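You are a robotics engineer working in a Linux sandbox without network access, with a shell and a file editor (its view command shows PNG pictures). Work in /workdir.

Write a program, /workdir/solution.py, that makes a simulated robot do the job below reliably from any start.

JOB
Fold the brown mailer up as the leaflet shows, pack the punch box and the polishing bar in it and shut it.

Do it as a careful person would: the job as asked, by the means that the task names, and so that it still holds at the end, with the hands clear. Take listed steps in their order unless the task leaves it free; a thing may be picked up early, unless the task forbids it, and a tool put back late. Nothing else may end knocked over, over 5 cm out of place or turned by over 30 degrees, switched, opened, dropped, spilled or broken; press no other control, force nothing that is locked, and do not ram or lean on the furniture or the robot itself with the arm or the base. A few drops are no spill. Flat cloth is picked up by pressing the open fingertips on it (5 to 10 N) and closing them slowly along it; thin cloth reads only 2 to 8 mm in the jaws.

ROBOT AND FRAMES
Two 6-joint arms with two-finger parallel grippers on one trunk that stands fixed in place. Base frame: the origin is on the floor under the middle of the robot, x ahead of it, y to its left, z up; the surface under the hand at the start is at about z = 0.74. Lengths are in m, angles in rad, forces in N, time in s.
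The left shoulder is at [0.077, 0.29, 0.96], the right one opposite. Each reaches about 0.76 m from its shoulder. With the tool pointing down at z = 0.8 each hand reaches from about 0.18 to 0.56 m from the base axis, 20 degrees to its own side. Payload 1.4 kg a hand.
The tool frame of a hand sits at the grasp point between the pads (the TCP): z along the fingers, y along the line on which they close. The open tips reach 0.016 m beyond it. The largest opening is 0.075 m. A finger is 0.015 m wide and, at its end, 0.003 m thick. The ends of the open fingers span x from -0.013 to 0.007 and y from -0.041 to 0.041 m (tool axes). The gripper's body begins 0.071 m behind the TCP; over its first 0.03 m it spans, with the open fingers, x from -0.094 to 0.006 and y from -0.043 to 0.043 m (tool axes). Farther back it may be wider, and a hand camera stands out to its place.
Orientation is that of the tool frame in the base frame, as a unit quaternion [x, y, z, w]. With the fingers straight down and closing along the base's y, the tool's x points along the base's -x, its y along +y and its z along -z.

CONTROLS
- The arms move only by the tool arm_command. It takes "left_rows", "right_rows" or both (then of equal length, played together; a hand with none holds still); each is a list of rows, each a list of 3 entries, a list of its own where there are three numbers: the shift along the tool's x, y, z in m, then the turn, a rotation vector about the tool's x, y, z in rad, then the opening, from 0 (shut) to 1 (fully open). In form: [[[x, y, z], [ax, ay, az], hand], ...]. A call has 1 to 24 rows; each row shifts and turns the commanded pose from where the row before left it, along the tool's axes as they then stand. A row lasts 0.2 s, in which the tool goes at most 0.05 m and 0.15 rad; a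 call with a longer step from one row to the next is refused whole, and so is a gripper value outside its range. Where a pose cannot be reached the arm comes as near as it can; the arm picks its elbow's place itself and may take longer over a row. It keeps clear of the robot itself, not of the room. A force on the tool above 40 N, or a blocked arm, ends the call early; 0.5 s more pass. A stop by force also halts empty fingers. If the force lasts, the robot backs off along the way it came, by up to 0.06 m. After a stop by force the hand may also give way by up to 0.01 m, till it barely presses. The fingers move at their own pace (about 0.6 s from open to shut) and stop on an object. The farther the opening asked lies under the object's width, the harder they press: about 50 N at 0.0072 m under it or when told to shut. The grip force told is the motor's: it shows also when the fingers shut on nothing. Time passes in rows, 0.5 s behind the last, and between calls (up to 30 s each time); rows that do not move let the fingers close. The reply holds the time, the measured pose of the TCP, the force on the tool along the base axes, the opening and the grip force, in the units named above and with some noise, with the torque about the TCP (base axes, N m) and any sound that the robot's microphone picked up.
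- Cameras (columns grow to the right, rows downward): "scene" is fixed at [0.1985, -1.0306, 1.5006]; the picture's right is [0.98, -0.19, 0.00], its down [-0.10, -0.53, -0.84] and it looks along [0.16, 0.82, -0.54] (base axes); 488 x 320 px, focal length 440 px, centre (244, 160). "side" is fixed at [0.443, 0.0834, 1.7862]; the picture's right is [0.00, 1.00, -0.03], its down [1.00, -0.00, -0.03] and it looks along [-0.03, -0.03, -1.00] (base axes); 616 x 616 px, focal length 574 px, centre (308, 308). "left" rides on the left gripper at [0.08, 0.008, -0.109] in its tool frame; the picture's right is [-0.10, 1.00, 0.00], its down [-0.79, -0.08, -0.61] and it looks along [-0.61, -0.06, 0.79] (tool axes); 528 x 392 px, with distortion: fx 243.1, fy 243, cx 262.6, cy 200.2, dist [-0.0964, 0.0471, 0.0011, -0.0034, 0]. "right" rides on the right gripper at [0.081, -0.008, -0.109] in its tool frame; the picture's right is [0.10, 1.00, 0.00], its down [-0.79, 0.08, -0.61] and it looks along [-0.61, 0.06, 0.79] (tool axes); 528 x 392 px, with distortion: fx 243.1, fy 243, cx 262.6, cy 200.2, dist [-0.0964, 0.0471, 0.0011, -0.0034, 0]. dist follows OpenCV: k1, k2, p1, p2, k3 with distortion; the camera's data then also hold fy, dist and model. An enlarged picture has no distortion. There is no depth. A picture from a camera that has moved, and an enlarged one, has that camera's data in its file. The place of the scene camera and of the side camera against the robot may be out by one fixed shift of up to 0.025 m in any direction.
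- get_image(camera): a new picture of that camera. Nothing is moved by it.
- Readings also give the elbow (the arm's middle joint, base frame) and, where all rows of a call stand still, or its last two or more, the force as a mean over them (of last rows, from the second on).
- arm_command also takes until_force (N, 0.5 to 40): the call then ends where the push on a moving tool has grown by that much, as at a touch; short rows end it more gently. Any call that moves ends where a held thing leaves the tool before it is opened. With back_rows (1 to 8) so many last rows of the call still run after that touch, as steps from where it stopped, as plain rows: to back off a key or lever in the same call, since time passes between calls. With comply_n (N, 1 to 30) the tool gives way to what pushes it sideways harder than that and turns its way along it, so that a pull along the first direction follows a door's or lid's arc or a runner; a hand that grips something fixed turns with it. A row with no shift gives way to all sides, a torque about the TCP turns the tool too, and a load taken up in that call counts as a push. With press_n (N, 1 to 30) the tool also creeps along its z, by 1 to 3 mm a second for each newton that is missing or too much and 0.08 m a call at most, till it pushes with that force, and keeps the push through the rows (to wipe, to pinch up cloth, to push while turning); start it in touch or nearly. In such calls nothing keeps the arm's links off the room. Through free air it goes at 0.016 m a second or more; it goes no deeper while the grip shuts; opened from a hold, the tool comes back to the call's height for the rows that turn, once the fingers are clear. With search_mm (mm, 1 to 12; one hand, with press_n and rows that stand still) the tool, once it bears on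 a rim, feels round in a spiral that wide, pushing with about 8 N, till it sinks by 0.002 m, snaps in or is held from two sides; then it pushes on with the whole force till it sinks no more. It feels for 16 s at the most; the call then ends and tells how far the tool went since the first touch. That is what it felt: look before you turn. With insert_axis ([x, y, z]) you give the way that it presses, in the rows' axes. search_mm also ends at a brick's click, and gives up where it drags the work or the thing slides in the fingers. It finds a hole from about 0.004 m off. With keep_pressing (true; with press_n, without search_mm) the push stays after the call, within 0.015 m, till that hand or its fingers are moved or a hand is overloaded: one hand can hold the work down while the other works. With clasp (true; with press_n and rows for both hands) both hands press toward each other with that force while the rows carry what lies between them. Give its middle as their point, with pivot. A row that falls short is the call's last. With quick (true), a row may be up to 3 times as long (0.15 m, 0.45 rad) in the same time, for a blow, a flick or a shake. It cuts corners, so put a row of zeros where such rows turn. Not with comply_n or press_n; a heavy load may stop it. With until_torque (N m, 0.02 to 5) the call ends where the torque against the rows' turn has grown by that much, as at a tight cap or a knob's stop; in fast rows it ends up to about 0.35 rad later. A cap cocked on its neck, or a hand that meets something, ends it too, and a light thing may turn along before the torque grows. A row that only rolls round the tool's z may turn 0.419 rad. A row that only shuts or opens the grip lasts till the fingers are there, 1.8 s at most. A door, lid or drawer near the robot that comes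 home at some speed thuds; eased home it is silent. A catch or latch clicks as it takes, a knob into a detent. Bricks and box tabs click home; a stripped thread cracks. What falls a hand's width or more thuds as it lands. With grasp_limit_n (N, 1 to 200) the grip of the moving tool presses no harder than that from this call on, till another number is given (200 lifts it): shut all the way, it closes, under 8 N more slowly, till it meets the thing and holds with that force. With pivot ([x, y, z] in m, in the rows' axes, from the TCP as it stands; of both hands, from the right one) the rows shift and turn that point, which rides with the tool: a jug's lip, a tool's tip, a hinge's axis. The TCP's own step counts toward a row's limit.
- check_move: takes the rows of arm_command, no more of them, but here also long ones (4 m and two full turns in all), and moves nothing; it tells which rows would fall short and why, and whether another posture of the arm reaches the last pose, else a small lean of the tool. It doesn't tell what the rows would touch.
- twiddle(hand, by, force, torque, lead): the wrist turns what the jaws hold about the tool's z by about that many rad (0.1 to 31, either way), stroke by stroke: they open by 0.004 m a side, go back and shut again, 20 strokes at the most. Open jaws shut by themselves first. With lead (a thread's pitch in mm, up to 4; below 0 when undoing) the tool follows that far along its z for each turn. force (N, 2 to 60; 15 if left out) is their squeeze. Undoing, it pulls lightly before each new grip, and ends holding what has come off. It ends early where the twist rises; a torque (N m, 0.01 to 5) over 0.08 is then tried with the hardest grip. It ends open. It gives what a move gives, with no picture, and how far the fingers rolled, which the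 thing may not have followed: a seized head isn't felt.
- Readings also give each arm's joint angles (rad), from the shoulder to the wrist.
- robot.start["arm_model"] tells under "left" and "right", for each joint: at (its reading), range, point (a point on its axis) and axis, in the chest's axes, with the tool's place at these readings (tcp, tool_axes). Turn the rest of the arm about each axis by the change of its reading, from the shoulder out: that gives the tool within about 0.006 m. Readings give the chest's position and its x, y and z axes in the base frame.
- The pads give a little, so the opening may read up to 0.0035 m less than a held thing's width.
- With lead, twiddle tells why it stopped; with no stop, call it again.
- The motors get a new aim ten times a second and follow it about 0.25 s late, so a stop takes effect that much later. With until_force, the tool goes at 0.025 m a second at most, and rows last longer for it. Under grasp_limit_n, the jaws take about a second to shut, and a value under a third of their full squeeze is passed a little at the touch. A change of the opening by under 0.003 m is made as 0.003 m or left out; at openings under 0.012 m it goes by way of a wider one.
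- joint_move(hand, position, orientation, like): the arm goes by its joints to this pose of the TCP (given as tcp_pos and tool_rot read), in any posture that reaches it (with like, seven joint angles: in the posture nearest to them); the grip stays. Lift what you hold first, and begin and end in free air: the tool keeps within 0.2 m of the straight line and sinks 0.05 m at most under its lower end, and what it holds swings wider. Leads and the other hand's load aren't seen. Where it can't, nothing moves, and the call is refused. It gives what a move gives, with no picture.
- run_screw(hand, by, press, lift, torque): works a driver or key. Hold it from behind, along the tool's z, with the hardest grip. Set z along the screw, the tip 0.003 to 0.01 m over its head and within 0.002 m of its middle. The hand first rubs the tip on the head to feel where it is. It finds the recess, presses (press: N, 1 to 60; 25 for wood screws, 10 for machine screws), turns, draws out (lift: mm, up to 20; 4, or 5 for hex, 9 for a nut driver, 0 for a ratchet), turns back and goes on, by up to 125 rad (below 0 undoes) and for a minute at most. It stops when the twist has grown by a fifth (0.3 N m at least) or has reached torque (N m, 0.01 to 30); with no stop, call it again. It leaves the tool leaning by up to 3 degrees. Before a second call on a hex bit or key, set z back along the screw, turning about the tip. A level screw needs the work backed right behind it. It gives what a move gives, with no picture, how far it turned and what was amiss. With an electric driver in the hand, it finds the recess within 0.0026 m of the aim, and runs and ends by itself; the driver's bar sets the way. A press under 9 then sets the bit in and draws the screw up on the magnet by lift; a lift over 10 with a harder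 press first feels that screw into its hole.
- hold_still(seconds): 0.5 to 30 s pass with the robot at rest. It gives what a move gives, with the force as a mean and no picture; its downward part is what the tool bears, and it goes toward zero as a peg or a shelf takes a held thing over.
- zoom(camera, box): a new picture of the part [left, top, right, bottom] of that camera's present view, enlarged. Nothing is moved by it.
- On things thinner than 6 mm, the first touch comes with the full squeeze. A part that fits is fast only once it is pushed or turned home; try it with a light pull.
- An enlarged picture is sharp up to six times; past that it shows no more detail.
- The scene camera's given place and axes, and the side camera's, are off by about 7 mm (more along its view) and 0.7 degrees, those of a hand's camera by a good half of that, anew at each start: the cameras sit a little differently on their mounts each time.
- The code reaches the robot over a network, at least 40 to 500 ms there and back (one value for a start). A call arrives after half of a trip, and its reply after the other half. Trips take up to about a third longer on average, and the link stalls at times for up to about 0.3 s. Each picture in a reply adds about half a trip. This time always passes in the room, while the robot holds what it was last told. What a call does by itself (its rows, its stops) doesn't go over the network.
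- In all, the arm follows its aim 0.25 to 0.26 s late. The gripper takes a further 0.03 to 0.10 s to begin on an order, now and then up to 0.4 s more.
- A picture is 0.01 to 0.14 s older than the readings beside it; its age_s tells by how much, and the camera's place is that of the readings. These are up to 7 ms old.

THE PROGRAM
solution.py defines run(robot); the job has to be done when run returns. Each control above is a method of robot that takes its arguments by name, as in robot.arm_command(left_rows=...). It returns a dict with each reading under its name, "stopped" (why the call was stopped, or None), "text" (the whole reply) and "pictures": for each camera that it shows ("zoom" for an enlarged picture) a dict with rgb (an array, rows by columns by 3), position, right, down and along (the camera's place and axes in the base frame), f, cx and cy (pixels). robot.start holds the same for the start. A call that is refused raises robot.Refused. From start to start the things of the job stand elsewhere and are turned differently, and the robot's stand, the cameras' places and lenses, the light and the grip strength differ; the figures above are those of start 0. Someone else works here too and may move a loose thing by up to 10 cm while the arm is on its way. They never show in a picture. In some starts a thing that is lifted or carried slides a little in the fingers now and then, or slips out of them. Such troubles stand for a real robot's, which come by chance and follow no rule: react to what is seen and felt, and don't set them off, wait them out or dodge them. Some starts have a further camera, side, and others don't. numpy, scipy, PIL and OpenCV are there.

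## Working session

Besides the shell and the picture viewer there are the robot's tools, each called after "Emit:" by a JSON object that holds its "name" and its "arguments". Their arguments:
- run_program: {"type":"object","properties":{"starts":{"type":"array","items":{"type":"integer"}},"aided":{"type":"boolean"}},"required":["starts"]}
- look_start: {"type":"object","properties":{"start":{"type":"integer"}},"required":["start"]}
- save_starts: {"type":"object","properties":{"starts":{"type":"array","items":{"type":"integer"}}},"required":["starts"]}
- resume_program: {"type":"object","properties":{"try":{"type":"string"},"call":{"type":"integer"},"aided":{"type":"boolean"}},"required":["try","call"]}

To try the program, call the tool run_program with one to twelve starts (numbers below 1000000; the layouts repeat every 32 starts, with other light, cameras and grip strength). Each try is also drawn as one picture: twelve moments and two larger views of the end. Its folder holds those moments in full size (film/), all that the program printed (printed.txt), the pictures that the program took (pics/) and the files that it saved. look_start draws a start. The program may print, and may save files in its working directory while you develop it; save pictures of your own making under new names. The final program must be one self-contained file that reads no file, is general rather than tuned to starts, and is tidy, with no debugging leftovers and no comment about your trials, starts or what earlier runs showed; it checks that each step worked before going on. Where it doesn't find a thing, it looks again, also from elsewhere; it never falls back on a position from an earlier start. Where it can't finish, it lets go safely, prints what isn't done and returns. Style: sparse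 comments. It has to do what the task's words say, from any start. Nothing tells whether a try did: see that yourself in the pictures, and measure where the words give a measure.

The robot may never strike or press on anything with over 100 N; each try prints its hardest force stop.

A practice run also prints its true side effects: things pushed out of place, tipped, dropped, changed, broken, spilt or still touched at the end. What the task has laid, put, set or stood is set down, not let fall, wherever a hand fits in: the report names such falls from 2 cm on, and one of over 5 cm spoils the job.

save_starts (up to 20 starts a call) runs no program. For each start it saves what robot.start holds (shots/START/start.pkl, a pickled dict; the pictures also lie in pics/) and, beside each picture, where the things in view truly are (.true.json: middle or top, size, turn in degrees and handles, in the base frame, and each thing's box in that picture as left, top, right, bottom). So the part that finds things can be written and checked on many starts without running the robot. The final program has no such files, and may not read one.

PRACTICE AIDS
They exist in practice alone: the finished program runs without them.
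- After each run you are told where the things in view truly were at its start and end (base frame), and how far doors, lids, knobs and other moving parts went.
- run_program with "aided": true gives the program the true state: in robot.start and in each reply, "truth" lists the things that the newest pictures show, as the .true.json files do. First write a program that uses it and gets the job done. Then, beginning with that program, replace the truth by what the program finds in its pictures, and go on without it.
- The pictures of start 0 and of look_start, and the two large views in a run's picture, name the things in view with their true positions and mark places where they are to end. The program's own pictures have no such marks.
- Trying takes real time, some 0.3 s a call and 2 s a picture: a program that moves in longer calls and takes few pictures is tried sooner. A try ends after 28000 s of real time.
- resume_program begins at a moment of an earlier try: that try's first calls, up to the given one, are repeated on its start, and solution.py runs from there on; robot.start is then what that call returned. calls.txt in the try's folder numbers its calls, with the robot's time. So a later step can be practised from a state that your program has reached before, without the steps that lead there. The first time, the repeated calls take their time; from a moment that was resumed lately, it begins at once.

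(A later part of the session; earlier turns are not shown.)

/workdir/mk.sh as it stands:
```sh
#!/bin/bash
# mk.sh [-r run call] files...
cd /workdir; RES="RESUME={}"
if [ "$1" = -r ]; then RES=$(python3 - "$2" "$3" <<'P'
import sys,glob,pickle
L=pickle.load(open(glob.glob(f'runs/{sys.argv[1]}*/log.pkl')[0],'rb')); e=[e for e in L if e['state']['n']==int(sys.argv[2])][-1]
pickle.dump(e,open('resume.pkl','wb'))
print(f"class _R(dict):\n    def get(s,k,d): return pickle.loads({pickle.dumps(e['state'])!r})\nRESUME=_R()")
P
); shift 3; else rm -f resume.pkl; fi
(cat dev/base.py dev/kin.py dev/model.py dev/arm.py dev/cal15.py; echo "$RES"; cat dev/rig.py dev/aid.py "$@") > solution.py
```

```bash
cd /workdir && cat dev/steps.py dev/m.py
```

```text
EDGE=.30
def park(b,*hs):
    b.play(**{h:b.swing(h,A(.33,.3*SIDE[h],.95),aim(h,50,15),0) for h in hs or SIDE})
def look(b,h,tag='look'):
    park(b); b.pic('side'); show(b,tag); return seen(b,h)
def rise(b,h,z=.06): return b.line(h,W(F=Z3),W(b.nom[h][0]+UP*z),f=7)
def hold(b,h,p,R,F=Z3,g=0,push=13):
    p=p-corner(R,UP,g)+UP*HALF
    return b.swing(h,p+UP*.09,R,g)+b.line(h,p+UP*.015)+b.line(h,W(p),W(F=F-UP*push),v=.006,f=4)
def drag(b,goal):
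    for _ in range(8):
        B=seen(b,R_); turn=(goal[2]-B.pose[2]+180)%360-180; c=B.P(0,20,0); off=B.to(goal).P(0,20,0)-c
        if abs(turn)<7 and np.linalg.norm(off)<.015: break
        turn=np.clip(turn*1.7+np.clip(turn*2,-12,12),-80,80); off=off*min(1.5,.1/np.linalg.norm(off))
        R={h:aim(h,45,25) for h in SIDE}; at=lambda h,t:c+off*t+Rz(turn*(t-.5))@A(0,.085*SIDE[h],0)
        b.play(**{h:hold(b,h,at(h,0),R[h],push=5) for h in SIDE})
        b.play(**{h:b.line(h,*[W(at(h,t)-corner(R[h],UP)+UP*HALF,F=-5*UP+2.2*unit(at(h,t)-at(h,t-.01)),a=dict(pose=goal)) for t in np.linspace(0,1,16)[1:]]) for h in SIDE})
        show(b,'drag',L,R_); b.play(**{h:rise(b,h,.02) for h in SIDE})
def nick(b,B):
    h=B.h; o=OTHER[h]; N=9
    b.run(o,hold(b,o,B.P(0,85,0),aim(o,90,30,90),F=B.D(0,4,0),g=0,push=17))
    R=aim(h,90,4,90); P=lambda a,d=0:B.to(lid=a).P(0,249.5+d,-1,'tuck')+B.D(0,.003,0)
    b.run(h,b.swing(h,P(0,6)+UP*.06,R)+b.line(h,P(0,6)+UP*.012)+b.line(h,P(0,6)-UP*.002,W(P(0,-8)-UP*.001),W(P(0),F=B.D(0,-N,-2.5)),v=.004)); show(b,'edge',h,o)
    for aa in((2,5,8,12),(16,20,25),(30,36),(42,48)):
        b.go(h,*[W(P(a),F=B.to(lid=a).D(0,-N,min(1.6,a*.08),'lid'),a=dict(lid=a)) for a in aa],v=.008); show(b,f'lift{aa[-1]}',h)
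    b.go(h,W(P(35),F=B.D(0,-3,0)),W(P(25,10),F=Z3,a=dict(lid=15)),P(25,30)); b.run(o,rise(b,o))
def back_off(b,h,d,g=None,up=0):
    p,R,_=b.nom[h]; return b.line(h,W(F=Z3,g=g),W(),W(),W(p-R[:,2]*d+UP*up),f=7)
def enter(b,h,w,g,d=.05,way=None):
    p=w.p-(w.R[:,2] if way is None else way)*d
    return b.swing(h,p+UP*.06,w.R,g)+b.line(h,p)+b.line(h,W(w.p,a=w.a),v=.015)
def shut(b,h): return b.line(h,W(g=0),W(),W(),W(),W())
def raise_front(b,B):
    h=B.h; o=OTHER[h]; R=aim(h,70,30)
    b.run(h,b.swing(h,B.P(0,150,0)+UP*.09,R,0)+b.line(h,B.P(0,150,20,'lid'))+b.line(h,B.P(0,150,4),W(F=-6*UP),v=.006)); show(b,'rock',h)
    G=lambda a,**k:B.to(front=a,lift=k.pop('lift',0)).grip('front',30,-72,110,1,**k)
    b.run(o,enter(b,o,G(30,lift=19),.8,.06,B.D(0,1,0))); show(b,'in',o)
    b.run(o,shut(b,o)); show(b,'shut',o); b.run(h,rise(b,h)); show(b,'free',o)
    b.go(o,G(40,lift=8),*[G(a,F=-5*UP) for a in(50,60,70,80,90,100)],v=.01); show(b,'up',o); b.wait(2)
    b.go(o,*[G(a,F=-2*UP) for a in(90,80,70,58)]); show(b,'rest',o); b.run(o,back_off(b,o,.06,.3))
def mix(p,q,t): return tuple(A(*p)+(A(*q)-A(*p))*t)
def over_front(b,B,x):
    h=B.h; o=OTHER[h]; m=-B.m; y0=90-90*m; a0=B['front']
    G=lambda a,pose=None,**k:B.to(pose,front=a).grip('front',30,-72,100,1,**k)
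    b.run(o,enter(b,o,G(a0),.4)); b.run(o,shut(b,o)); show(b,'shut',o)
    p1=(x,-.1*m,y0+20*m); p2=(x,.04*m,y0-27*m)
    b.go(o,*[G(a0+(90-a0)*t,mix(B.pose,p1,t),F=-3*UP) for t in np.linspace(0,1,8)[1:]],v=.02); show(b,'slid',o)
    b.go(o,*[G(a,p1,F=-6*UP) for a in(100,110,120,128,134,138)],v=.01); show(b,'over',o); b.wait(7); show(b,'waited',o)
    b.go(o,*[G(a,p1,F=-2*UP) for a in(125,110,95,80)]); show(b,'rest',o)
    b.go(o,*[G(80,mix(p1,p2,t),F=-1*UP) for t in np.linspace(0,1,10)[1:]],v=.02); show(b,'carried',o); b.run(o,back_off(b,o,.06,.3))
def raise_back(b,B):
    h=B.h; o=OTHER[h]
    if b.n<48: b.run(o,hold(b,o,B.to(h=o).P(130,0,0),aim(o,90,55,60),push=11))
    G=lambda a,lid=8,**k:B.to(back=a,lid=lid,tuck=0,pose=k.pop('pose',None),lift=k.pop('lift',0)).grip('tuck',-10,215,-140,-1,**k)
    w=G(22); w.p=B.P(-10,215,0,'tuck'); w.a=None
    if b.n<48: b.run(h,enter(b,h,w,.6,.06,B.D(-.5,-.87,0,'tuck'))); show(b,'in',h); b.run(h,shut(b,h)); show(b,'shut',h)
    F=lambda a,f:B.to(back=a).D(0,0,f,'back')
    if b.n<48: b.go(h,*[G(a,l,F=F(a,1.8)) for a,l in((18,14),(25,16),(35,18),(45,18),(55,18),(65,18),(75,16),(85,16),(95,14),(105,14),(115,12),(122,12))]); show(b,'up',h,o)
    b.go(h,W(F=A(0,0,-3.5)+B.D(0,-1,0))); b.run(o,back_off(b,o,.05)+b.swing(o,A(.33,.3*SIDE[o],.95),aim(o,50,15),0)); show(b,'alone',h)
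    for aa in(((128,10),(134,8)),((140,6),(144,4))): b.go(h,*[G(a,l,F=-4.5*UP+B.D(0,-.5,0)) for a,l in aa]); show(b,'over',h)
    b.wait(7); show(b,'waited',h)
    b.go(h,*[G(a,12,F=-UP*(a-82)/16) for a in(130,115,100,90,84)]); show(b,'rest',h); p1=(.44,0,-90)
    b.go(h,*[G(84,12,pose=mix(B.pose,p1,t)) for t in np.linspace(0,1,10)[1:]],v=.015); show(b,'turned',h); b.run(h,back_off(b,h,.06,.4))
def ear(b,B,s):
    h=B.h; o=OTHER[h]; k='fear' if s<0 else 'bear'
    def K(a,F=0):
        C=B.to(**{k:a}); n=C.D(0,0,-1,k); R=aim(h,np.interp(a,(0,90,150),(65,60,72) if s<0 else (80,60,58)),52,np.interp(a,(90,140),(90,102)))
        return W(C.P(np.interp(a,(60,140),(109,105)),s*np.interp(a,(90,146),(66,66) if s<0 else (63,56)),-1.5,k)-corner(R,n),R,0,-F*n,C.hint())
    w=K(-22); w.a=None; b.run(h,enter(b,h,w,0,.04,B.D(-1,0,-.3)))
    for aa in((-5,8,20,35),(50,65,80,95),(110,125,137,146)):
        b.go(h,*[K(a,np.interp(a,(0,17),(0,2.7))) for a in aa],v=.008); show(b,k,h)
    b.wait(4); b.go(h,*[K(a,np.interp(a,(85,150),(0,2.7))) for a in(135,120,105,90,75)],v=.015); b.go(h,b.nom[h][0]+B.D(.045,0,.03)); show(b,'out')
def steady(b,B,o,push=7):
    C=B.to(h=o); G=lambda a,**k:C.to(front=a).grip('front',38,-80,122,1,**k)
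    b.run(o,enter(b,o,G(B['front']),.4)+shut(b,o)+b.line(o,G(85,F=-push*UP))); return B.to(front=85)
def ears(b,B):
    h=B.h; o=OTHER[h]; a0=B['front']; B=steady(b,B,o); show(b,'steady',o)
    for s in(-1,1): ear(b,B,s)
    b.go(o,B.to(h=o,front=a0).grip('front',38,-80,122,1,F=-UP))
    b.play(**{o:back_off(b,o,.07,.3),h:rise(b,h,.08)})
def posture(B,lean,tilt):
    """Jaws across the side wall; the tool leans in from the side and away from the robot."""
    z0=B.D(-sin(lean),0,-cos(lean)); v=B.D(0,1,0); z=z0*cos(tilt)+v*sin(tilt); x=z0*sin(tilt)-v*cos(tilt)
    return np.stack([x,np.cross(z,x),z],1)
def side(b,B):
    h=B.h; o=OTHER[h]; a0=B['front']; B=steady(b,B,o,2); C=B.to(h=o); S=lambda a,F,**k:C.to(front=a,**k).grip('front',38,-80,122,1,F=F)
    def K(a,r,v,lean,tilt,gap,F):
        C=B.to(outer=a[0],top=a[1],inner=a[2]); n=C.D(0,0,-1,'inner'); R=posture(B,lean,tilt); y=B.D(-cos(lean),0,sin(lean))
        p=C.P(144.2+r,v,-1.5,'inner')-R[:,0]*(.0015-.0055*np.clip(R[:,0]@n/.08,-1,1))-y*(gap/2e3+.003*(y@n<0))
        return W(p,R,gap/75,-F*n,C.hint())
    b.go(o,S(a0+2,Z3,rock=0),S(a0+2,Z3,rock=8),S(a0+2,Z3,rock=16)); show(b,'tilt',o)
    w=W(B.P(190,-24,6),posture(B,55,0)); b.run(h,enter(b,h,w,0,.03,B.D(-1,0,0))); show(b,'under',h)
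    b.play(**{h:b.line(h,K((12,1,1),44,-22,55,0,0,1),v=.008),o:b.line(o,S(a0+2,Z3,rock=8),S(85,Z3),W(F=-9*UP))}); show(b,'down',h,o)
    b.go(h,*[K((a,5,4),38,v,l,t,0,1.7) for a,v,l,t in((25,-20,55,5),(40,-18,52,10),(55,-14,48,15),(70,-10,42,20),(88,-6,32,25))],v=.015); show(b,'up',h,o)
    b.go(h,*[K((90,8,6),38,-4,l,28,g,2) for l,g in((28,10),(26,20),(24,30),(22,40),(20,50))]); show(b,'open',h)
    b.go(h,*[K((92,t,i),38,0,l,30,g,3.5) for t,i,l,g in((25,10,16,55),(45,12,10,58),(65,14,5,58),(80,16,0,55))],v=.012); show(b,'over',h,o)
    b.go(h,*[K((91,t,i),38,0,0,30,g,3.5) for t,i,g in((90,22,48),(90,35,44),(90,48,38))],v=.012); show(b,'down',h,o)
    R=posture(B,0,30)
    for gg in((32,26,20),(15,11),(8,5,0)):
        b.go(h,*[W(B.P(79.5-max(g,10)/2,0,27),R,g/75,Z3,B.to(outer=90,top=90,inner=90).hint()) for g in gg],W(),W()); show(b,'squeeze',h); print(b.r[h+'_finger_force'])
    b.wait(2); b.go(h,W(g=.25),W(),W(),W()); show(b,'let',h); b.run(h,back_off(b,h,.08))
    b.go(o,S(a0,-UP)); b.run(o,back_off(b,o,.07,.3))
def main(b):
    B=seen(b,R_); side(b,B); look(b,L)
```

```bash
cd /workdir && cat dev/base.py dev/kin.py dev/model.py dev/arm.py dev/cal15.py dev/calfit.py
```

```text
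import json, pickle, time, re, numpy as np, cv2
from scipy.spatial.transform import Rotation as Rot
np.set_printoptions(precision=4,suppress=True,linewidth=200)
A=lambda *v: np.array(v,float)
def rv(v): return Rot.from_rotvec(v).as_matrix()
def logm(R): return Rot.from_matrix(R).as_rotvec()
def unit(v): v=np.asarray(v,float); return v/np.linalg.norm(v)
DOWN=np.diag([-1.,1,-1]); Z3=np.zeros(3); UP=A(0,0,1)
def Rz(d): return rv([0,0,np.radians(d)])
def Rx(d): return rv([np.radians(d),0,0])
def Ry(d): return rv([0,np.radians(d),0])
sin=lambda d:np.sin(np.radians(d)); cos=lambda d:np.cos(np.radians(d))
SIDE={'left':1,'right':-1}
QLO=A(-2.583,-1.536,.035,-1.536,.035,-2.059); QHI=A(3.019,2.059,3.054,1.536,3.107,2.059)
UPPER,FORE,BEND,WRIST,TOOL=.264,.2522,.2402,.074,A(.0438,0,.1665)
def shoulder(h): return A(.06,.3*SIDE[h],.96)
def fk(h,q,links=False):
    s=SIDE[h]; a=-s*q[0]; e=A(np.cos(a),np.sin(a),0); n=A(-e[1],e[0],0); Z=A(0,0,1)
    d=lambda t:e*np.sin(t)+Z*np.cos(t)
    S=shoulder(h)+.02*e; E=S+UPPER*d(q[1]); J=E+FORE*d(q[1]+q[2]-BEND); t=q[1]+q[2]+q[3]; W=J+WRIST*d(t)
    k=d(t-np.pi/2)
    R=np.stack([-k,n,d(t)],1)@rv([-s*(q[4]-np.pi/2),0,0])@rv([0,0,-s*q[5]])
    if links: return S,E,J,W,W+R@TOOL,R
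    return W+R@TOOL,R
def ik(h,p,R):
    s=SIDE[h]; W=np.asarray(p)-R@TOOL-shoulder(h); a=np.arctan2(W[1],W[0])
    e=A(np.cos(a),np.sin(a),0); n=A(-e[1],e[0],0); z=R[:,2]
    q5=np.pi/2+s*np.arcsin(np.clip(z@n,-1,1)); t=np.arctan2(z@e,z[2])%(2*np.pi)
    r=np.hypot(W[0],W[1])-.02-WRIST*np.sin(t); hh=W[2]-WRIST*np.cos(t); L=np.hypot(r,hh)
    c=(L*L-UPPER**2-FORE**2)/(2*UPPER*FORE)
    if abs(c)>1: return None
    b=np.arccos(c); q2=np.arctan2(r,hh)-np.arctan2(FORE*np.sin(b),UPPER+FORE*c)
    k=e*np.sin(t-np.pi/2)+A(0,0,np.cos(t-np.pi/2)); y=np.cross(z,-k)
    return A(-s*a,q2,b+BEND,t-q2-b-BEND,q5,-s*np.arctan2(R[:,0]@y,R[:,0]@-k))
def margin(h,p,R):
    q=ik(h,p,R)
    return -9 if q is None else min(np.min(q-QLO),np.min(QHI-q),q[2]-BEND-.15)
def jac(h,q):
    p,R=fk(h,q); J=np.zeros((6,6))
    for i in range(6):
        d=np.zeros(6); d[i]=1e-5; p1,R1=fk(h,q+d); J[:3,i]=(p1-p)/1e-5; J[3:,i]=logm(R1@R.T)/1e-5
    return J
def mirror(half): return half+[(-u,v) for u,v in half[::-1]]
def build_panels():
    """name: (parent, hinge point, hinge axis, outline) of the flat blank, in mm."""
    ear=[(75,50),(114,50),(117.5,53.5),(117.5,87.7),(93.5,102.5),(75,103.5)]
    notch=[(-11,-106.3),(-9.5,-100.8),(-5.5,-96.8),(0,-95.5)]
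    P={'floor':(None,None,None,mirror([(78,-47.5),(78,47.5)])),
       'front':('floor',(0,-47.5),(-1,0),mirror([(-u,v) for u,v in notch[:3][::-1]]+[(75,-106.3),(75,-47.5)])),
       'back':('floor',(0,47.5),(1,0),mirror([(75,47.5),(75,106.5)])),
       'lid':('back',(0,106.5),(1,0),mirror([(67,106.5),(67,198)])),
       'tuck':('lid',(0,198),(1,0),mirror([(62,198),(62,229.5),(59.3,239.5),(52,246.8),(42,249.5)]))}
    for n,s in(('R',1),('L',-1)):
        side={'fear':('front',75,[(u,-v) for u,v in ear]),'bear':('back',75,ear),
              'outer':('floor',78,[(78,-48.6),(137.3,-48.6),(137.3,48.6),(78,48.6)]),
              'top':('outer'+n,137.3,[(137.3,-44.3),(144.2,-44.3),(144.2,44.3),(137.3,44.3)]),
              'inner':('top'+n,144.2,[(144.2,-44.3),(200.7,-41.5),(200.7,41.5),(144.2,44.3)]),
              'wing':('lid',67,[(67,107.5),(84.5,112),(101,125),(116.3,146.5),(116.3,172.5),(67,190)])}
        for k,(parent,u,poly) in side.items(): P[k+n]=(parent,(s*u,0),(0,-s),[(s*a,c) for a,c in poly])
    out={}
    for k,(parent,at,axis,poly) in P.items():
        poly=np.array(poly,float)/1e3
        if np.sum(poly[:,0]*np.roll(poly[:,1],-1)-poly[:,1]*np.roll(poly[:,0],-1))<0: poly=poly[::-1]
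        out[k]=(parent,at and A(*at,0)/1e3,axis and A(*axis,0),poly)
    return out
PANELS=build_panels(); NAMES=list(PANELS); HINGES=NAMES[1:]; HALF=.0015; TABLE=.74
def inside(poly,X,grow=0):
    a=poly[:,None]; c=np.roll(poly,-1,0)[:,None]; dy=c[...,1]-a[...,1]
    hit=((a[...,1]>X[:,1])!=(c[...,1]>X[:,1]))&(X[:,0]<a[...,0]+(X[:,1]-a[...,1])*(c[...,0]-a[...,0])/np.where(dy==0,1,dy))
    return hit.sum(0)%2==1
def edge_samples(step=.005):
    rows=[]
    for i,(k,(_,_,_,poly)) in enumerate(PANELS.items()):
        loops=[poly]
        if k=='floor': loops+=[A((s*71.3-2.4,-11),(s*71.3-2.4,11),(s*71.3+2.4,11),(s*71.3+2.4,-11))/1e3 for s in(1,-1)]
        for loop in loops:
            for a,c in zip(loop,np.roll(loop,-1,0)):
                L=np.linalg.norm(c-a); t=(c-a)/L; n=max(1,int(round(L/step)))
                for x in a+(c-a)*((np.arange(n)+.5)/n)[:,None]:
                    o=(x+A(t[1],-t[0])*.0004)[None]
                    crease=any(inside(q[3],o)[0] for kk,q in PANELS.items() if kk!=k)
                    tab=k[:5]=='inner' and abs(x[0])>.2 and abs(x[1])<.012
                    if not tab: rows.append((i,*x,*t,crease))
    r=np.array(rows); z=np.zeros((len(r),1))
    return r[:,0].astype(int),np.hstack([r[:,1:3],z]),np.hstack([r[:,3:5],z]),r[:,5]>0
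E_PANEL,E_POINT,E_DIR,E_CREASE=edge_samples()
def place(pose,angles):
    """Rotation and shift of each panel in the base frame."""
    Rs=[rv([0,0,pose[2]])]; ts=[A(pose[0],pose[1],TABLE+HALF)]
    for k,a in zip(HINGES,angles):
        parent,at,axis,_=PANELS[k]; j=NAMES.index(parent); r=rv(axis*a)
        Rs.append(Rs[j]@r); ts.append(ts[j]+Rs[j]@(at-r@at))
    return np.array(Rs),np.array(ts)
class Cam:
    def __init__(s,pic):
        s.p=np.array(pic['position']); s.R=Rot.from_matrix(np.stack([pic['right'],pic['down'],pic['along']],1)).as_matrix()
        s.f=A(pic['f'],pic.get('fy',pic['f'])); s.c=A(pic['cx'],pic['cy'])-.5; s.dist=pic.get('dist'); s.rgb=pic['rgb']; s.size=A(*s.rgb.shape[1::-1])
    def pixel(s,X):
        z=np.maximum(X[...,2:],1e-3); m=X[...,:2]/z
        if s.dist is not None:
            k1,k2,p1,p2,_=s.dist; x,y=m[...,0],m[...,1]; r=np.minimum(x*x+y*y,4); g=1+k1*r+k2*r*r
            m=np.stack([x*g+2*p1*x*y+p2*(r+2*x*x),y*g+p1*(r+2*y*y)+2*p2*x*y],-1)
        return m*s.f+s.c
    def project(s,X): return s.pixel((X-s.p)@s.R)
def hidden(X,eye,Rs,ts,own=None,gap=.002):
    """Which of the points X lie behind a panel, and which have a panel behind them."""
    front=np.zeros(len(X),bool); behind=front.copy(); L=np.linalg.norm(X-eye,axis=1)
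    for i,k in enumerate(NAMES):
        e=(eye-ts[i])@Rs[i]; d=(X-eye)@Rs[i]; t=(np.sign(e[2])*HALF-e[2])/np.where(np.abs(d[:,2])<1e-9,1e-9,d[:,2])
        hit=inside(PANELS[k][3],e[:2]+t[:,None]*d[:,:2])&(t>0)
        if own is not None: hit&=own!=i
        front|=hit&((1-t)*L>gap); behind|=hit&((1-t)*L<=gap)
    return front,behind
MOUNT={'left':(A(.080,.008,-.109),rv(np.radians([-28.45,-31.38,91.8]))),'right':(A(.080,-.008,-.1085),rv(np.radians([-30.58,-27.72,81.1])))}
def true_tool(h,c,q):
    p,R=fk(h,q+c[:6]); r=rv(c[9:12]); S=shoulder(h)
    return S+c[6:9]+r@(p-S),r@R
def true_ik(h,c,p,R):
    r=rv(c[9:12]).T; S=shoulder(h); q=ik(h,S+r@(p-S-c[6:9]),r@R)
    return None if q is None else q-c[:6]
def true_cam(h,c,q):
    p,R=true_tool(h,c,q); return p+R@(MOUNT[h][0]+c[12:15]),R@rv(c[15:18])@MOUNT[h][1]
def cam_q(h,p,R):
    R=R@MOUNT[h][1].T; return ik(h,p-R@MOUNT[h][0],R)
def tip_points(s): return A(*[(x,s*(37.5+y),z) for x,z,t in((7,16,2.6),(-4,16,2.6),(7,-8,6),(-25,-8,6)) for y in(0,t)])/1e3
def finger_tips(h,cam,rgb):
    """Pixels of the two open fingertips in a hand's picture."""
    g=cv2.resize(rgb.max(2).astype('f4'),None,fx=4,fy=4,interpolation=cv2.INTER_LINEAR); out=[]
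    for s in(-1,1):
        uv=cam.pixel((tip_points(s)-MOUNT[h][0])@MOUNT[h][1]); u,v=np.round((uv[0]+.5)*4).astype(int)
        m=np.zeros((104,120),'u1'); cv2.fillConvexPoly(m,cv2.convexHull(np.round(((uv+.5)*4-.5-[u-60,v-24])*16).astype('i4')),1,shift=4)
        k=np.ones((13,13),'u1'); inner=(m-cv2.erode(m,k)).astype('f4'); outer=(cv2.dilate(m,k)-m).astype('f4')
        w=g[v-124:v+180,u-160:u+160]; dark=np.percentile(w,4); w=np.clip((w-dark-20)/110,0,1).astype('f4')
        score=cv2.matchTemplate(w,outer/outer.sum()-inner/inner.sum(),cv2.TM_CCORR); _,best,_,at=cv2.minMaxLoc(score)
        if best<.4: return None
        out.append(uv[0]+(A(*at)-100)/4)
    return np.array(out)
CAL={h:np.array(v) for h,v in {'left': [-0.00096, -0.00112, 0.0163, -0.03421, -0.00977, 0.08013, -0.00472, 0.00344, 0.00102, 0.00871, -0.00992, 0.00013, 0.00451, -0.00134, -0.00601, 0.00513, -0.00183, -0.00206], 'right': [-0.00482, 0.01405, 0.01044, 0.00627, -0.01284, -0.02703, 0.0035, 0.0026, 0.00265, -0.0089, -0.01806, -0.00068, 0.00207, 0.00247, -0.01137, -0.0028, -0.0048, -0.00146]}.items()}
for f in('lib','kin','model'): exec(open(f'dev/{f}.py').read())
from scipy.optimize import least_squares
def sample(im,uv): return cv2.remap(im,uv[...,0].astype('f4'),uv[...,1].astype('f4'),cv2.INTER_LINEAR,borderMode=cv2.BORDER_REPLICATE)
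def truepose(T):
    T={t['name']:t for t in T}; m=T['brown mailer']; src=[(0,0)];dst=[m['centre'][:2]]
    ref={'back wall':(0,77.2),'front wall':(0,-76.8),'lid':(0,152.4),'tuck flap':(0,224)}
    for n,s in(('left',-1),('right',1)):
        for k,v in{'back ear':(95.5,75.5),'front ear':(95.5,-75.5),'inner wall':(172.9,0),'outer wall':(108,0),'wall top':(140.8,0),'lid wing':(88.3,152.3)}.items(): ref[n+' '+k]=(s*v[0],v[1])
    for k,v in ref.items():
        if 'brown mailer '+k in T: src.append(A(*v)/1e3); dst.append(T['brown mailer '+k]['centre'][:2])
    src=np.array(src);dst=np.array(dst)
    return least_squares(lambda x:np.r_[((src@Rz(np.degrees(x[2]))[:2,:2].T+x[:2])-dst).ravel(),.02*(x[2]-np.radians(m['yaw']))],[*m['centre'][:2],np.radians(m['yaw'])]).x
def fitcam(cam,pose,wide=True):
    Rs,ts=place(pose,np.zeros(16)); m=~E_CREASE
    X=(E_POINT[m]+[0,0,HALF])@Rs[0].T+ts[0]; T=E_DIR[m]@Rs[0].T; N=np.cross(T,[0,0,1])
    im=cam.rgb.astype('f4'); Y=im[...,0]-im[...,2]*1.03
    p0,R0=cam.p.copy(),cam.R.copy(); piv=p0+R0[:,2]*.14
    def setc(x): r=rv(x[3:]); cam.R=r@R0; cam.p=piv+r@(p0-piv)+x[:3]
    x=np.zeros(6)
    for W in ((20,16,12,8,5,4,3,3) if wide else(6,4,3,3)):
        setc(x); uv=cam.project(X); t=cam.project(X+T*.001)-uv; t/=np.linalg.norm(t,axis=1)[:,None]; n=np.stack([t[:,1],-t[:,0]],1)
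        n*=np.sign(np.sum(n*(cam.project(X+N*.001)-uv),1))[:,None]
        ok=(uv>4).all(1)&(uv<cam.size-5).all(1)&((X-cam.p)@cam.R[:,2]>.03)&~((uv[:,1]>165)&(np.abs(uv[:,0]-263)<np.minimum(8+(uv[:,1]-165)*.7,np.where(uv[:,1]>285,125,75))))
        s=np.arange(-W-1,W+1.01,.5); pr=sample(Y,uv[:,None]+n[:,None]*s[:,None]); g=pr[:,:-2]-pr[:,2:]; ss=s[1:-1]
        k=np.argmax(g*np.exp(-.5*(ss/W)**2),1); k=np.clip(k,1,len(ss)-2); i=np.arange(len(k))
        w=np.exp(-.5*((ss-ss[k][:,None])/1.)**2)*np.maximum(g,0)**2; d=(w*ss).sum(1)/(w.sum(1)+1e-9); ok&=g[i,k]>12
        tgt=uv+n*d[:,None]
        def res(x): setc(x); return np.r_[np.sum((cam.project(X[ok])-tgt[ok])*n[ok],1),x[:3]/.02,x[3:]/.1]
        r=least_squares(res,x,loss='cauchy',f_scale=max(.4,W/6),x_scale=.01); x=r.x
    setc(x); e=np.full(len(X),np.nan); e[ok]=r.fun[:-6]
    sc=np.sum((cam.project(X+N*.001)-cam.project(X))*n,1)
    return x,np.mean(np.abs(r.fun[:-6])<.7),ok.sum(),uv[ok],e/sc,np.sqrt(np.diag(np.linalg.inv(r.jac.T@r.jac)))*.4
if __name__=='__main__':
  L=pickle.load(open('runs/009_start15/log.pkl','rb')); out=[]; ims=[]; E=[]
  for k,e in enumerate(L):
    if not e['cmd'] or not e['pics']: continue
    h=list(e['pics'])[0]; cam=Cam(e['pics'][h]); pose=truepose(e['truth']); r=e['r']
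    p=np.array(r[h+'_tcp_pos']); R=Rot.from_quat(r[h+'_tool_rot']).as_matrix(); p0,R0=cam.p.copy(),cam.R.copy()
    x,inl,n,uv,err,sd=fitcam(cam,pose); dR=cam.R@R0.T; tip=p+R[:,2]*.016; tip1=cam.p+dR@(tip-p0)
    print(k,h,'tip',((tip1-tip)*1e3).round(1),'z',round((tip1[2]-.743)*1e3,1),'rot',np.degrees(logm(dR)).round(1),round(inl,2),n,(sd[:3]*1e3).max().round(1))
    out.append(dict(k=k,h=h,p=p,R=R,qc=ik(h,*e['cmd'][h]),cp0=p0,cR0=R0,cp=cam.p,cR=cam.R,inl=inl,n=n,pose=pose,sd=sd))
    if inl>.6: E.append(err)
  pickle.dump((out,E),open('cal.pkl','wb'))
```

```bash
cd /workdir && cat dry.py feas.py t2.py mont.py; ls runs; ls start0/pics; ls runs/035*
```

```text
"""Kinematic dry run of solution.py with clearances: dry.py [start] [dx]"""
import sys,os,pickle,json,glob,io,contextlib,numpy as np
from scipy.spatial import cKDTree
n=sys.argv[1] if len(sys.argv)>1 else '15'
G={}; exec(compile(open('solution.py').read(),'solution.py','exec'),G); globals().update({k:G[k] for k in('rv','Rot','A','ik','fk','margin','PANELS','NAMES','HINGES','place','inside','LONG','SIDE','true_tool','CAL')})
G['DRY']=True; G['KP']=G['KP']*1e6
if len(sys.argv)>2: G['EDGE']=float(sys.argv[2])
def shell(x,y,z,d=9):
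    g=np.stack(np.meshgrid(*[np.linspace(a,b,max(2,int((b-a)/d)+1)) for a,b in(x,y,z)],indexing='ij'),-1)
    m=np.ones(g.shape[:3],bool); m[1:-1,1:-1,1:-1]=False; return g[m]
FIN=[]
for z in np.arange(16,-59,-3.):
    x0=np.interp(-z,(-16,10,30,45,50),(-4,-27,-44,-69,-90)); t=np.interp(-z,(-16,10,30,48),(3,6,13.5,20))
    for x in np.linspace(x0,7,int((7-x0)/5)+2): FIN+=[(x,0,z),(x,t*(1 if x>-30 else .6),z)]
FIN=np.array(FIN)
RIGID=np.vstack([shell((-94,7),(-42,42),(-101,-60)),[(-43+30*np.cos(a),30*np.sin(a),z) for a in np.arange(0,6.28,.35) for z in range(-200,-100,10)],shell((0,70),(-10,10),(-128,-116)),shell((66,106),(-26,26),(-138,-106))])
def balls(h,q):
    S,E,J,W,_,_=fk(h,q,True); u=lambda v:v/np.linalg.norm(v); n=u(np.cross([0,0,1],W-S)); k=np.cross(u(W-J),n); E=E+.057*np.cross(u(J-E),n)
    return np.array([[*(a+(c-a)*t),r] for a,c,r,m in((W+.04*k,W+.088*k,.04,3),(W,J,.032,3),(J,E,.046,12)) for t in np.linspace(0,1,m)])
def apart(a,aa,c,ca):
    ta,tc=cKDTree(a),cKDTree(c)
    return min(ta.query(c,distance_upper_bound=.06)[0].min(),(ta.query(ca[:,:3])[0]-ca[:,3]).min(),(tc.query(aa[:,:3])[0]-aa[:,3]).min(),(np.linalg.norm(aa[:,None,:3]-ca[:,:3],axis=2)-aa[:,3:]-ca[:,3]).min()-.015)
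def cloud(h,p,R,o):
    q=ik(h,p,R); pt,Rt=true_tool(h,CAL[h],q); f=FIN+[0,o*500,0]; X=np.vstack([f,f*[1,-1,1],RIGID])/1e3
    S,E,J,W,_,_=fk(h,q,True); d=pt-p
    arm=balls(h,q)
    return pt+X@Rt.T,X[:,2],arm
def panel_dist(X,Rs,ts):
    out={}
    for i,k in enumerate(NAMES):
        Y=(X-ts[i])@Rs[i]; poly=PANELS[k][3]; Y=Y[(np.abs(Y[:,2])<.012)&(Y[:,:2]>poly.min(0)-.01).all(1)&(Y[:,:2]<poly.max(0)+.01).all(1)]
        if not len(Y): continue
        a=poly[:,None]; e=np.roll(poly,-1,0)[:,None]-a; t=np.clip(((Y[:,:2]-a)*e).sum(2)/(e*e).sum(2),0,1)
        d=np.where(inside(poly,Y[:,:2]),0,np.linalg.norm(Y[:,:2]-a-t[...,None]*e,axis=2).min(0))
        out[k]=(np.hypot(d,np.maximum(np.abs(Y[:,2])-.0015,0))).min()
    return out
class Mock:
    def __init__(s):
        s.start=pickle.load(open(f'shots/{n}/start.pkl','rb')); T={}
        for f in glob.glob(f'shots/{n}/pics/*.true.json'):
            d=json.load(open(f))
            for t in (d if isinstance(d,list) else d['things']): T[t['name']]=t
        if os.path.exists('resume.pkl'):
            e=pickle.load(open('resume.pkl','rb')); s.start.update(e['r']); T={t['name']:t for t in e['state']['truth'].values()}
            for h,(p,R,F) in e['state']['nom'].items(): pass
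        for k,v in LONG.items(): T.setdefault('brown mailer '+v,{'name':'brown mailer '+v,'now':0})
        s.T=T; s.start['truth']=list(T.values()); s.r={k:v for k,v in s.start.items() if k!='pictures'}; s.r['stopped']=None; s.n=0
    def hint(s,a):
        for k,v in (a or {}).items():
            if k=='pose': s.T['brown mailer'].update(centre=[v[0],v[1],.741],yaw=v[2])
            else: s.T['brown mailer '+LONG[k]]['now']=v
    def arm_command(s,left_rows=None,right_rows=None,**kw):
        b=sys._getframe(1).f_locals['s']; s.n+=1; bad={}
        if not hasattr(s,'P'): s.P={h:(b.log[0]['state']['cmd'][h]) for h in SIDE}
        def note(k,d,lim):
            if d<lim: bad[k]=min(bad.get(k,9),d)
        for i in range(len(left_rows or right_rows)):
            for a in b.hint[i]: s.hint(a)
            for h,rows in(('left',left_rows),('right',right_rows)):
                if not rows: continue
                d,w,g=rows[i]; p,R=s.P[h]; assert s.n+i==1 or np.linalg.norm(d)<=.05 and np.linalg.norm(w)<=.15,(d,w)
                s.P[h]=p,R=p+R@d,R@rv(w); s.r[h+'_tcp_pos']=p.tolist(); s.r[h+'_tool_rot']=Rot.from_matrix(R).as_quat().tolist(); s.r[h+'_opening']=g*.075
                note(h[0]+' joint(mrad)',margin(h,p,R),.08)
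            C={h:cloud(h,*s.P[h],s.r[h+'_opening']) for h in SIDE}; (a,_,aa),(c,_,ca)=C.values()
            note('HANDS',apart(a,aa,c,ca),.015)
            m=s.T['brown mailer']; Rs,ts=place((*m['centre'][:2],np.radians(m['yaw'])),np.radians([s.T['brown mailer '+LONG[k]]['now'] for k in HINGES]))
            for h,(X,z,arm) in C.items():
                note(h[0]+' PLATE',np.linalg.norm(np.maximum(np.maximum(A(-.1,-.34,.84)-X,X-A(.185,.34,.875)),0),axis=1).min(),.012)
                on=X[(z<-.012)&(X[:,0]>G.get('EDGE',0)-.005)]
                if len(on): note(h[0]+' table',on[:,2].min()-.74,.008)
                for k,d in panel_dist(X[z<-.02],Rs,ts).items(): note(h[0]+' BODY-'+k,d,.005)
                for k,d in panel_dist(X[(z>=-.02)&(z<.005)],Rs,ts).items(): note(h[0]+' fin-'+k,d,.0006)
            s.r['time']+=.2
        s.r['time']+=.7
        if bad: print(f'call {s.n} {line()}:',', '.join(f'{k} {v*1e3:.0f}' for k,v in bad.items()),file=sys.stderr)
        return dict(s.r)
    def get_image(s,camera): return dict(s.r,pictures={camera:s.start['pictures'][camera]})
    def zoom(s,camera,box): return dict(s.r,pictures={'zoom':s.start['pictures'][camera]})
    def hold_still(s,seconds): s.r['time']+=seconds; return dict(s.r)
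OFF=open('solution.py').read().split('DRY=False\n')[0].count('\n')+1
def line():
    f=sys._getframe(); o=[]
    while f:
        if f.f_code.co_filename=='solution.py' and f.f_lineno>OFF: o.append(f'{f.f_code.co_name}:{f.f_lineno-OFF}')
        f=f.f_back
    return '<'.join(o[:2])
G['Rig'].save=lambda s:None
m=Mock()
try:
    with contextlib.redirect_stdout(io.StringIO()): G['run'](m)
    print('dry ok',m.n,'calls',round(m.r['time']),'s')
except RuntimeError as e:
    import traceback; print('FAIL',e,[f'{f.name}:{f.lineno-OFF}' for f in traceback.extract_tb(e.__traceback__) if f.filename=='solution.py' and f.lineno>OFF])
import numpy as np,re,itertools
from scipy.spatial import cKDTree
for f in('base','kin','model','arm'): exec(open(f'dev/{f}.py').read())
RESUME={}
for f in('rig','aid'): exec(open(f'dev/{f}.py').read())
src=open('dry.py').read(); exec(src[src.index('def shell'):src.index('def cloud')])
def box(h,pose,**a): return Box(h,pose,{k:a.get(k,a.get(k[:-1],0)) for k in HINGES})
def cloud(h,w,g=0):
    g=w.g if w.g is not None else g
    p=w.p-w.R@TIP; f=FIN+[0,g*37.5,0]; X=np.vstack([f,f*[1,-1,1],RIGID])/1e3; q=ik(h,p,w.R)
    if q is None: return None
    _,E,J,W_,_,_=fk(h,q,True); arm=balls(h,q)
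    return p+X@w.R.T,X[:,2],arm,margin(h,p,w.R)*57.3
def pdist(X,B,skip=(),far=.02):
    out={}
    for i,k in enumerate(NAMES):
        if k in skip: continue
        Y=(X-B.ts[i])@B.Rs[i]; poly=PANELS[k][3]; Y=Y[(np.abs(Y[:,2])<far)&(Y[:,:2]>poly.min(0)-far).all(1)&(Y[:,:2]<poly.max(0)+far).all(1)]
        if not len(Y): continue
        a=poly[:,None]; e=np.roll(poly,-1,0)[:,None]-a; t=np.clip(((Y[:,:2]-a)*e).sum(2)/(e*e).sum(2),0,1)
        d=np.where(inside(poly,Y[:,:2]),0,np.linalg.norm(Y[:,:2]-a-t[...,None]*e,axis=2).min(0))
        out[k]=(np.hypot(d,np.maximum(np.abs(Y[:,2])-.0015,0))).min()*1e3
    return out
pl=lambda X:np.linalg.norm(np.maximum(np.maximum(A(-.1,-.34,.84)-X,X-A(.185,.34,.875)),0),axis=1).min()*1e3
def score(h,seq,touch=(),floor=-99):
    """seq: (Box, W, other hand's W or None)"""
    o={}
    def note(k,v): o[k]=min(o.get(k,999),v)
    C=[cloud(h,w) for _,w,_ in seq]
    if any(c is None for c in C): return -99,{}
    for X,z,arm,J in C:
        note('J',J-6); note('table',min((X[z<-.012,2].min()-.74)*1e3,(arm[:,2].min()-.74)*1e3-35)); note('plate',min(pl(X),pl(arm[:,:3])-35)-5)
    if min(o.values())<floor: return min(o.values()),o
    for (B,w,ow),(X,z,arm,J) in zip(seq,C):
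        t=[B.name(k) for k in touch]
        for k,d in pdist(X[z<-.058],B).items(): note(k,d)
        for k,d in pdist(X[(z>=-.058)&(z<-.008)],B,t).items(): note('f-'+k,d*1.5)
        if ow is not None:
            c,_,ca,_=cloud(OTHER[h],ow)
            note('hands',1e3*apart(X,arm,c,ca)-5)
        if min(o.values())<floor: break
    return min(o.values()),o
def search(h,f,*grid,touch=(),top=5):
    res=[]
    for a in itertools.product(*grid):
        fl=sorted(r[0] for r in res)[-top] if len(res)>=top else -99
        s,o=score(h,f(*a),touch,fl); res.append((s,a,o))
    for s,a,o in sorted(res,key=lambda r:-r[0])[:top]: print(f'{s:.0f}',a,' '.join(f'{k}{v:.0f}' for k,v in o.items() if v<s+8))
def press(p,R,g=0): return W(p-corner(R,UP,g)+UP*HALF,R,g)
import pickle,json,numpy as np,cv2,sys
ims=[]
for s in map(int,sys.argv[1:]):
    p=pickle.load(open(f'shots/{s}/start.pkl','rb'))['pictures']['side']
    x,y=np.meshgrid(np.arange(.95,.1,-.002),np.arange(.6,-.6,-.002),indexing='ij'); d=np.stack([x,y,0*x+.74],-1)-p['position']; z=d@p['along']
    im=cv2.remap(p['rgb'],(p['cx']+p['f']*(d@p['right'])/z).astype('f4'),(p['cy']+p['f']*(d@p['down'])/z).astype('f4'),1)[...,::-1].copy()
    for xx in(.2,.4,.6,.8): cv2.line(im,(0,int((.95-xx)/.002)),(600,int((.95-xx)/.002)),(0,255,255),1)
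    for yy in(-.4,-.2,0,.2,.4): cv2.line(im,(int((.6-yy)/.002),0),(int((.6-yy)/.002),500),(0,255,255),1)
    cv2.putText(im,str(s),(5,25),0,.8,(0,0,255),2); ims.append(im)
cv2.imwrite('pics/a.png',np.vstack([np.hstack(ims[i:i+3]) for i in range(0,len(ims),3)]))
import sys,cv2,numpy as np,glob
# mont.py cols width files...
c=int(sys.argv[1]); w=int(sys.argv[2]); fs=sys.argv[3:]
ims=[cv2.imread(f) for f in fs]; ims=[cv2.resize(i,(w,int(i.shape[0]*w/i.shape[1])),interpolation=cv2.INTER_AREA if w<i.shape[1] else cv2.INTER_CUBIC) for i in ims]
for i,f in zip(ims,fs): cv2.putText(i,f.split('/')[-1][:-4],(3,16),0,.55,(0,0,255),2)
rows=[]
for k in range(0,len(ims),c):
    r=ims[k:k+c]; h=max(i.shape[0] for i in r)
    r=[np.pad(i,((0,h-i.shape[0]),(0,0),(0,0))) for i in r]; r=np.hstack(r); rows.append(np.pad(r,((0,0),(0,c*w-r.shape[1]),(0,0))))
cv2.imwrite('/workdir/pics/a.png',np.vstack(rows))
003_start29
004_start0
006_start8
007_start8
008_start15
009_start15
010_start15
011_start15
012_start15
013_start15
014_start15
015_start15
016_start15
017_start15
018_start15
019_start15
020_start15
021_start15
022_start15
023_start15
024_start15
025_start15
026_start15
027_start15
028_start15
029_start15
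030_start15
031_start15
032_start15
033_start15
034_start15
035_start15
000_left.json
000_left.png
000_right.json
000_right.png
000_scene.json
000_scene.png
000_side.json
000_side.png
calls.txt
film
film.png
log.pkl
pics
printed.txt
solution.py
```

View /workdir/runs/035_start15/film.png

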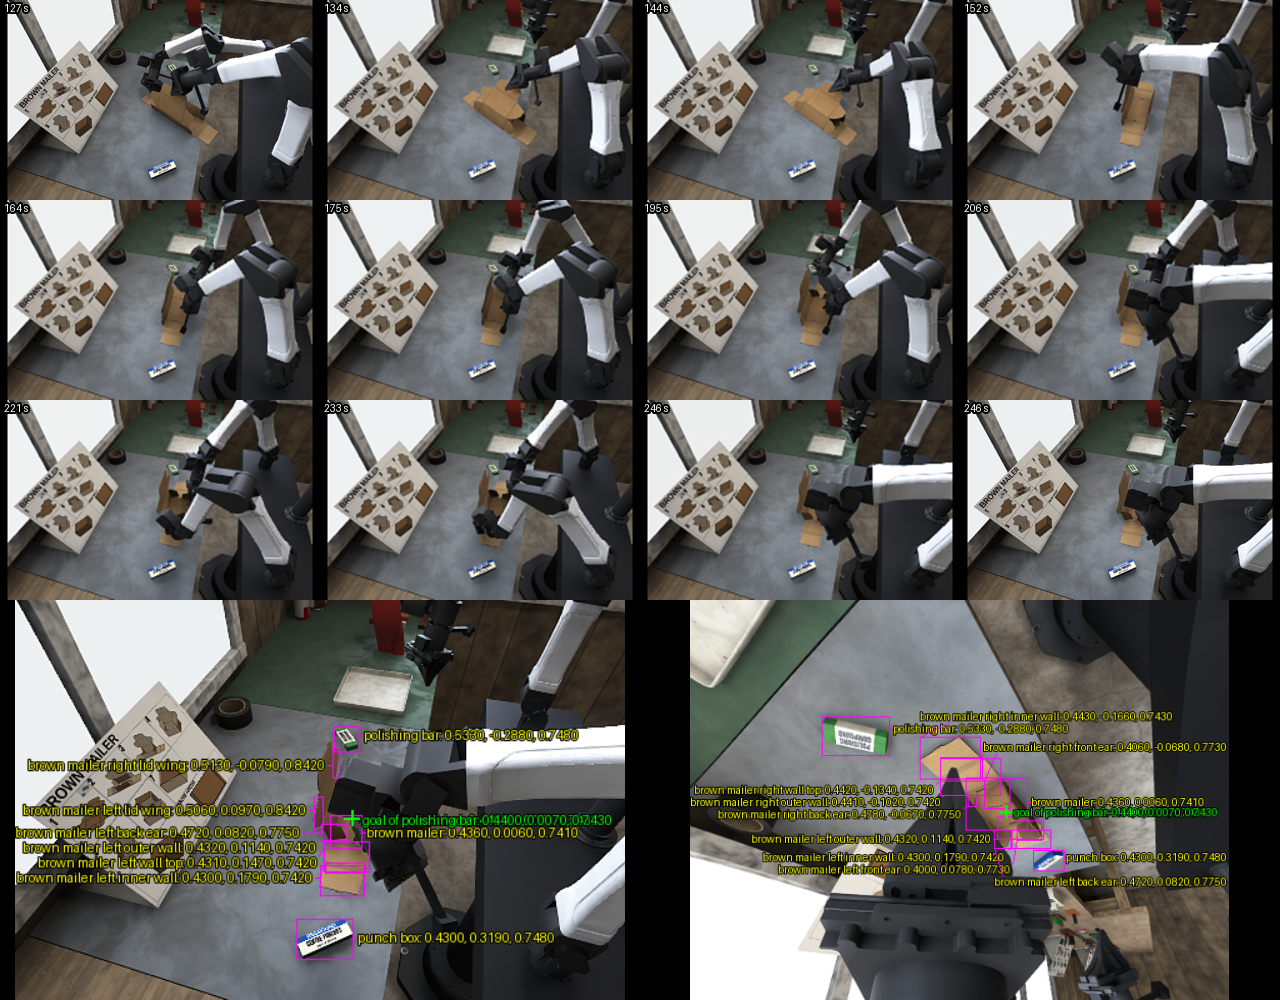

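```bash
cd /workdir && cat runs/035_start15/printed.txt; ls runs/035_start15/film runs/035_start15/pics pics; ./mk.sh -r 035 96 dev/steps.py dev/m.py && python3 dry.py
```

```text
#59 steady box 433,3,-89 front=85 back=77 lid=18 |l [-41 -52 32] e[-2 -1 -1] F[0.4 -0 -7.2] o3
#61 fear box 434,4,-88 fearR=43 |r [102 -31 23] e[-1 8 6] F[-1.5 1.3 -0.4] o0
#62 fear box 434,4,-88 fearR=100 |r [73 -16 23] e[-5 -1 5] F[-2.1 0.4 -0.5] o0
#63 fear box 434,4,-88 fearR=162 |r [49 -35 20] e[-3 -9 -1] F[-1.3 -1.2 -0.1] o0
#66 out box 434,4,-88 fearR=94
#68 bear box 433,4,-89 tilt1 z2 bearR=45 |r [103 31 17] e[-5 -7 0] F[-1 -0.9 -0.1] o0
#69 bear box 433,4,-89 bearR=100 |r [72 21 23] e[-7 -3 4] F[-0.9 0.1 -0.1] o0
#70 bear box 434,4,-89 back=68 bearR=154 |r [48 33 17] e[-2 7 6] F[-1.9 2 -0.9] o0
#73 out box 434,4,-88 bearR=89
#77 look box 434,4,-88 front=79
#78 steady box 436,6,-88 front=84 |r [40 -52 34] e[0 1 2] F[-0.6 0.1 -8 ] o3
#80 fear box 437,6,-88 fearL=49 |l [-101 -28 23] e[1 10 5] F[2.8 2 -1.3] o0
#81 fear box 437,6,-88 fearL=104 |l [-72 -15 23] e[5 0 4] F[2.5 0.4 -1 ] o0
#82 fear box 437,6,-88 fearL=164 |l [-47 -36 20] e[3 -9 -1] F[0.8 -1.3 -0.2] o0
#85 out box 437,6,-88 fearL=95
#87 bear box 436,6,-88 tilt5 z4 front=89 back=78 bearL=36 |l [-101 37 20] e[4 -3 1] F[1.3 -1 0.1] o0
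#88 bear box 437,6,-88 front=84 back=75 bearL=105 |l [-71 23 27] e[6 -2 4] F[1.8 0.9 -0.2] o0
#89 bear box 437,6,-88 back=68 bearL=158 |l [-45 33 17] e[3 7 4] F[0.7 1.1 -0.6] o0
#92 out box 437,6,-88 bearL=91
#96 look box 436,6,-88 front=78
pics:
a.png
side0.png
side1.png
side2.png
side3.png

runs/035_start15/film:
00_127s.png
01_134s.png
02_144s.png
03_152s.png
04_164s.png
05_175s.png
06_195s.png
07_206s.png
08_221s.png
09_233s.png
10_246s.png
11_246s.png

runs/035_start15/pics:
087_side.json
087_side.png
110_side.json
110_side.png
133_side.json
133_side.png
dry ok 16 calls 283 scall 1 steady:75<side:86: l BODY-front 3, l fin-front 0
call 2 side:91<main:104: l BODY-front 3, l fin-front 0
call 4 side:93<main:104: l BODY-front 3, l fin-front 0, r fin-innerR 0
call 5 side:94<main:104: l BODY-front 3, l fin-front 0, r fin-innerR 0
call 6 side:95<main:104: l BODY-front 3, l fin-front 0
call 7 side:96<main:104: l BODY-front 3, l fin-front 0, r fin-innerR 0, HANDS -24
call 8 side:97<main:104: HANDS -31, l BODY-front 3, l fin-front 0
call 9 side:100<main:104: HANDS -32, l BODY-front 3, l fin-front 0, r BODY-outerR 0, r BODY-topR 2, r fin-outerR 0
call 10 side:100<main:104: HANDS -22, l BODY-front 3, l fin-front 0, r BODY-outerR 0, r BODY-topR 2, r fin-outerR 0, r BODY-innerR 1
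call 11 side:100<main:104: HANDS -19, l BODY-front 3, l fin-front 0, r BODY-fearR 4, r BODY-outerR 0, r BODY-topR 0, r BODY-innerR 0, r fin-fearR 0, r fin-outerR 0, r fin-topR 0, r fin-innerR 0
call 12 side:101<main:104: HANDS -19, l BODY-front 3, l fin-front 0, r BODY-outerR 4, r BODY-innerR 4
call 13 side:101<main:104: HANDS -19, l BODY-front 3, l fin-front 0, r BODY-outerR 4, r BODY-innerR 4
call 14 side:102<main:104: HANDS 6, l BODY-front 3, l fin-front 0
call 15 side:102<main:104: HANDS 6
```

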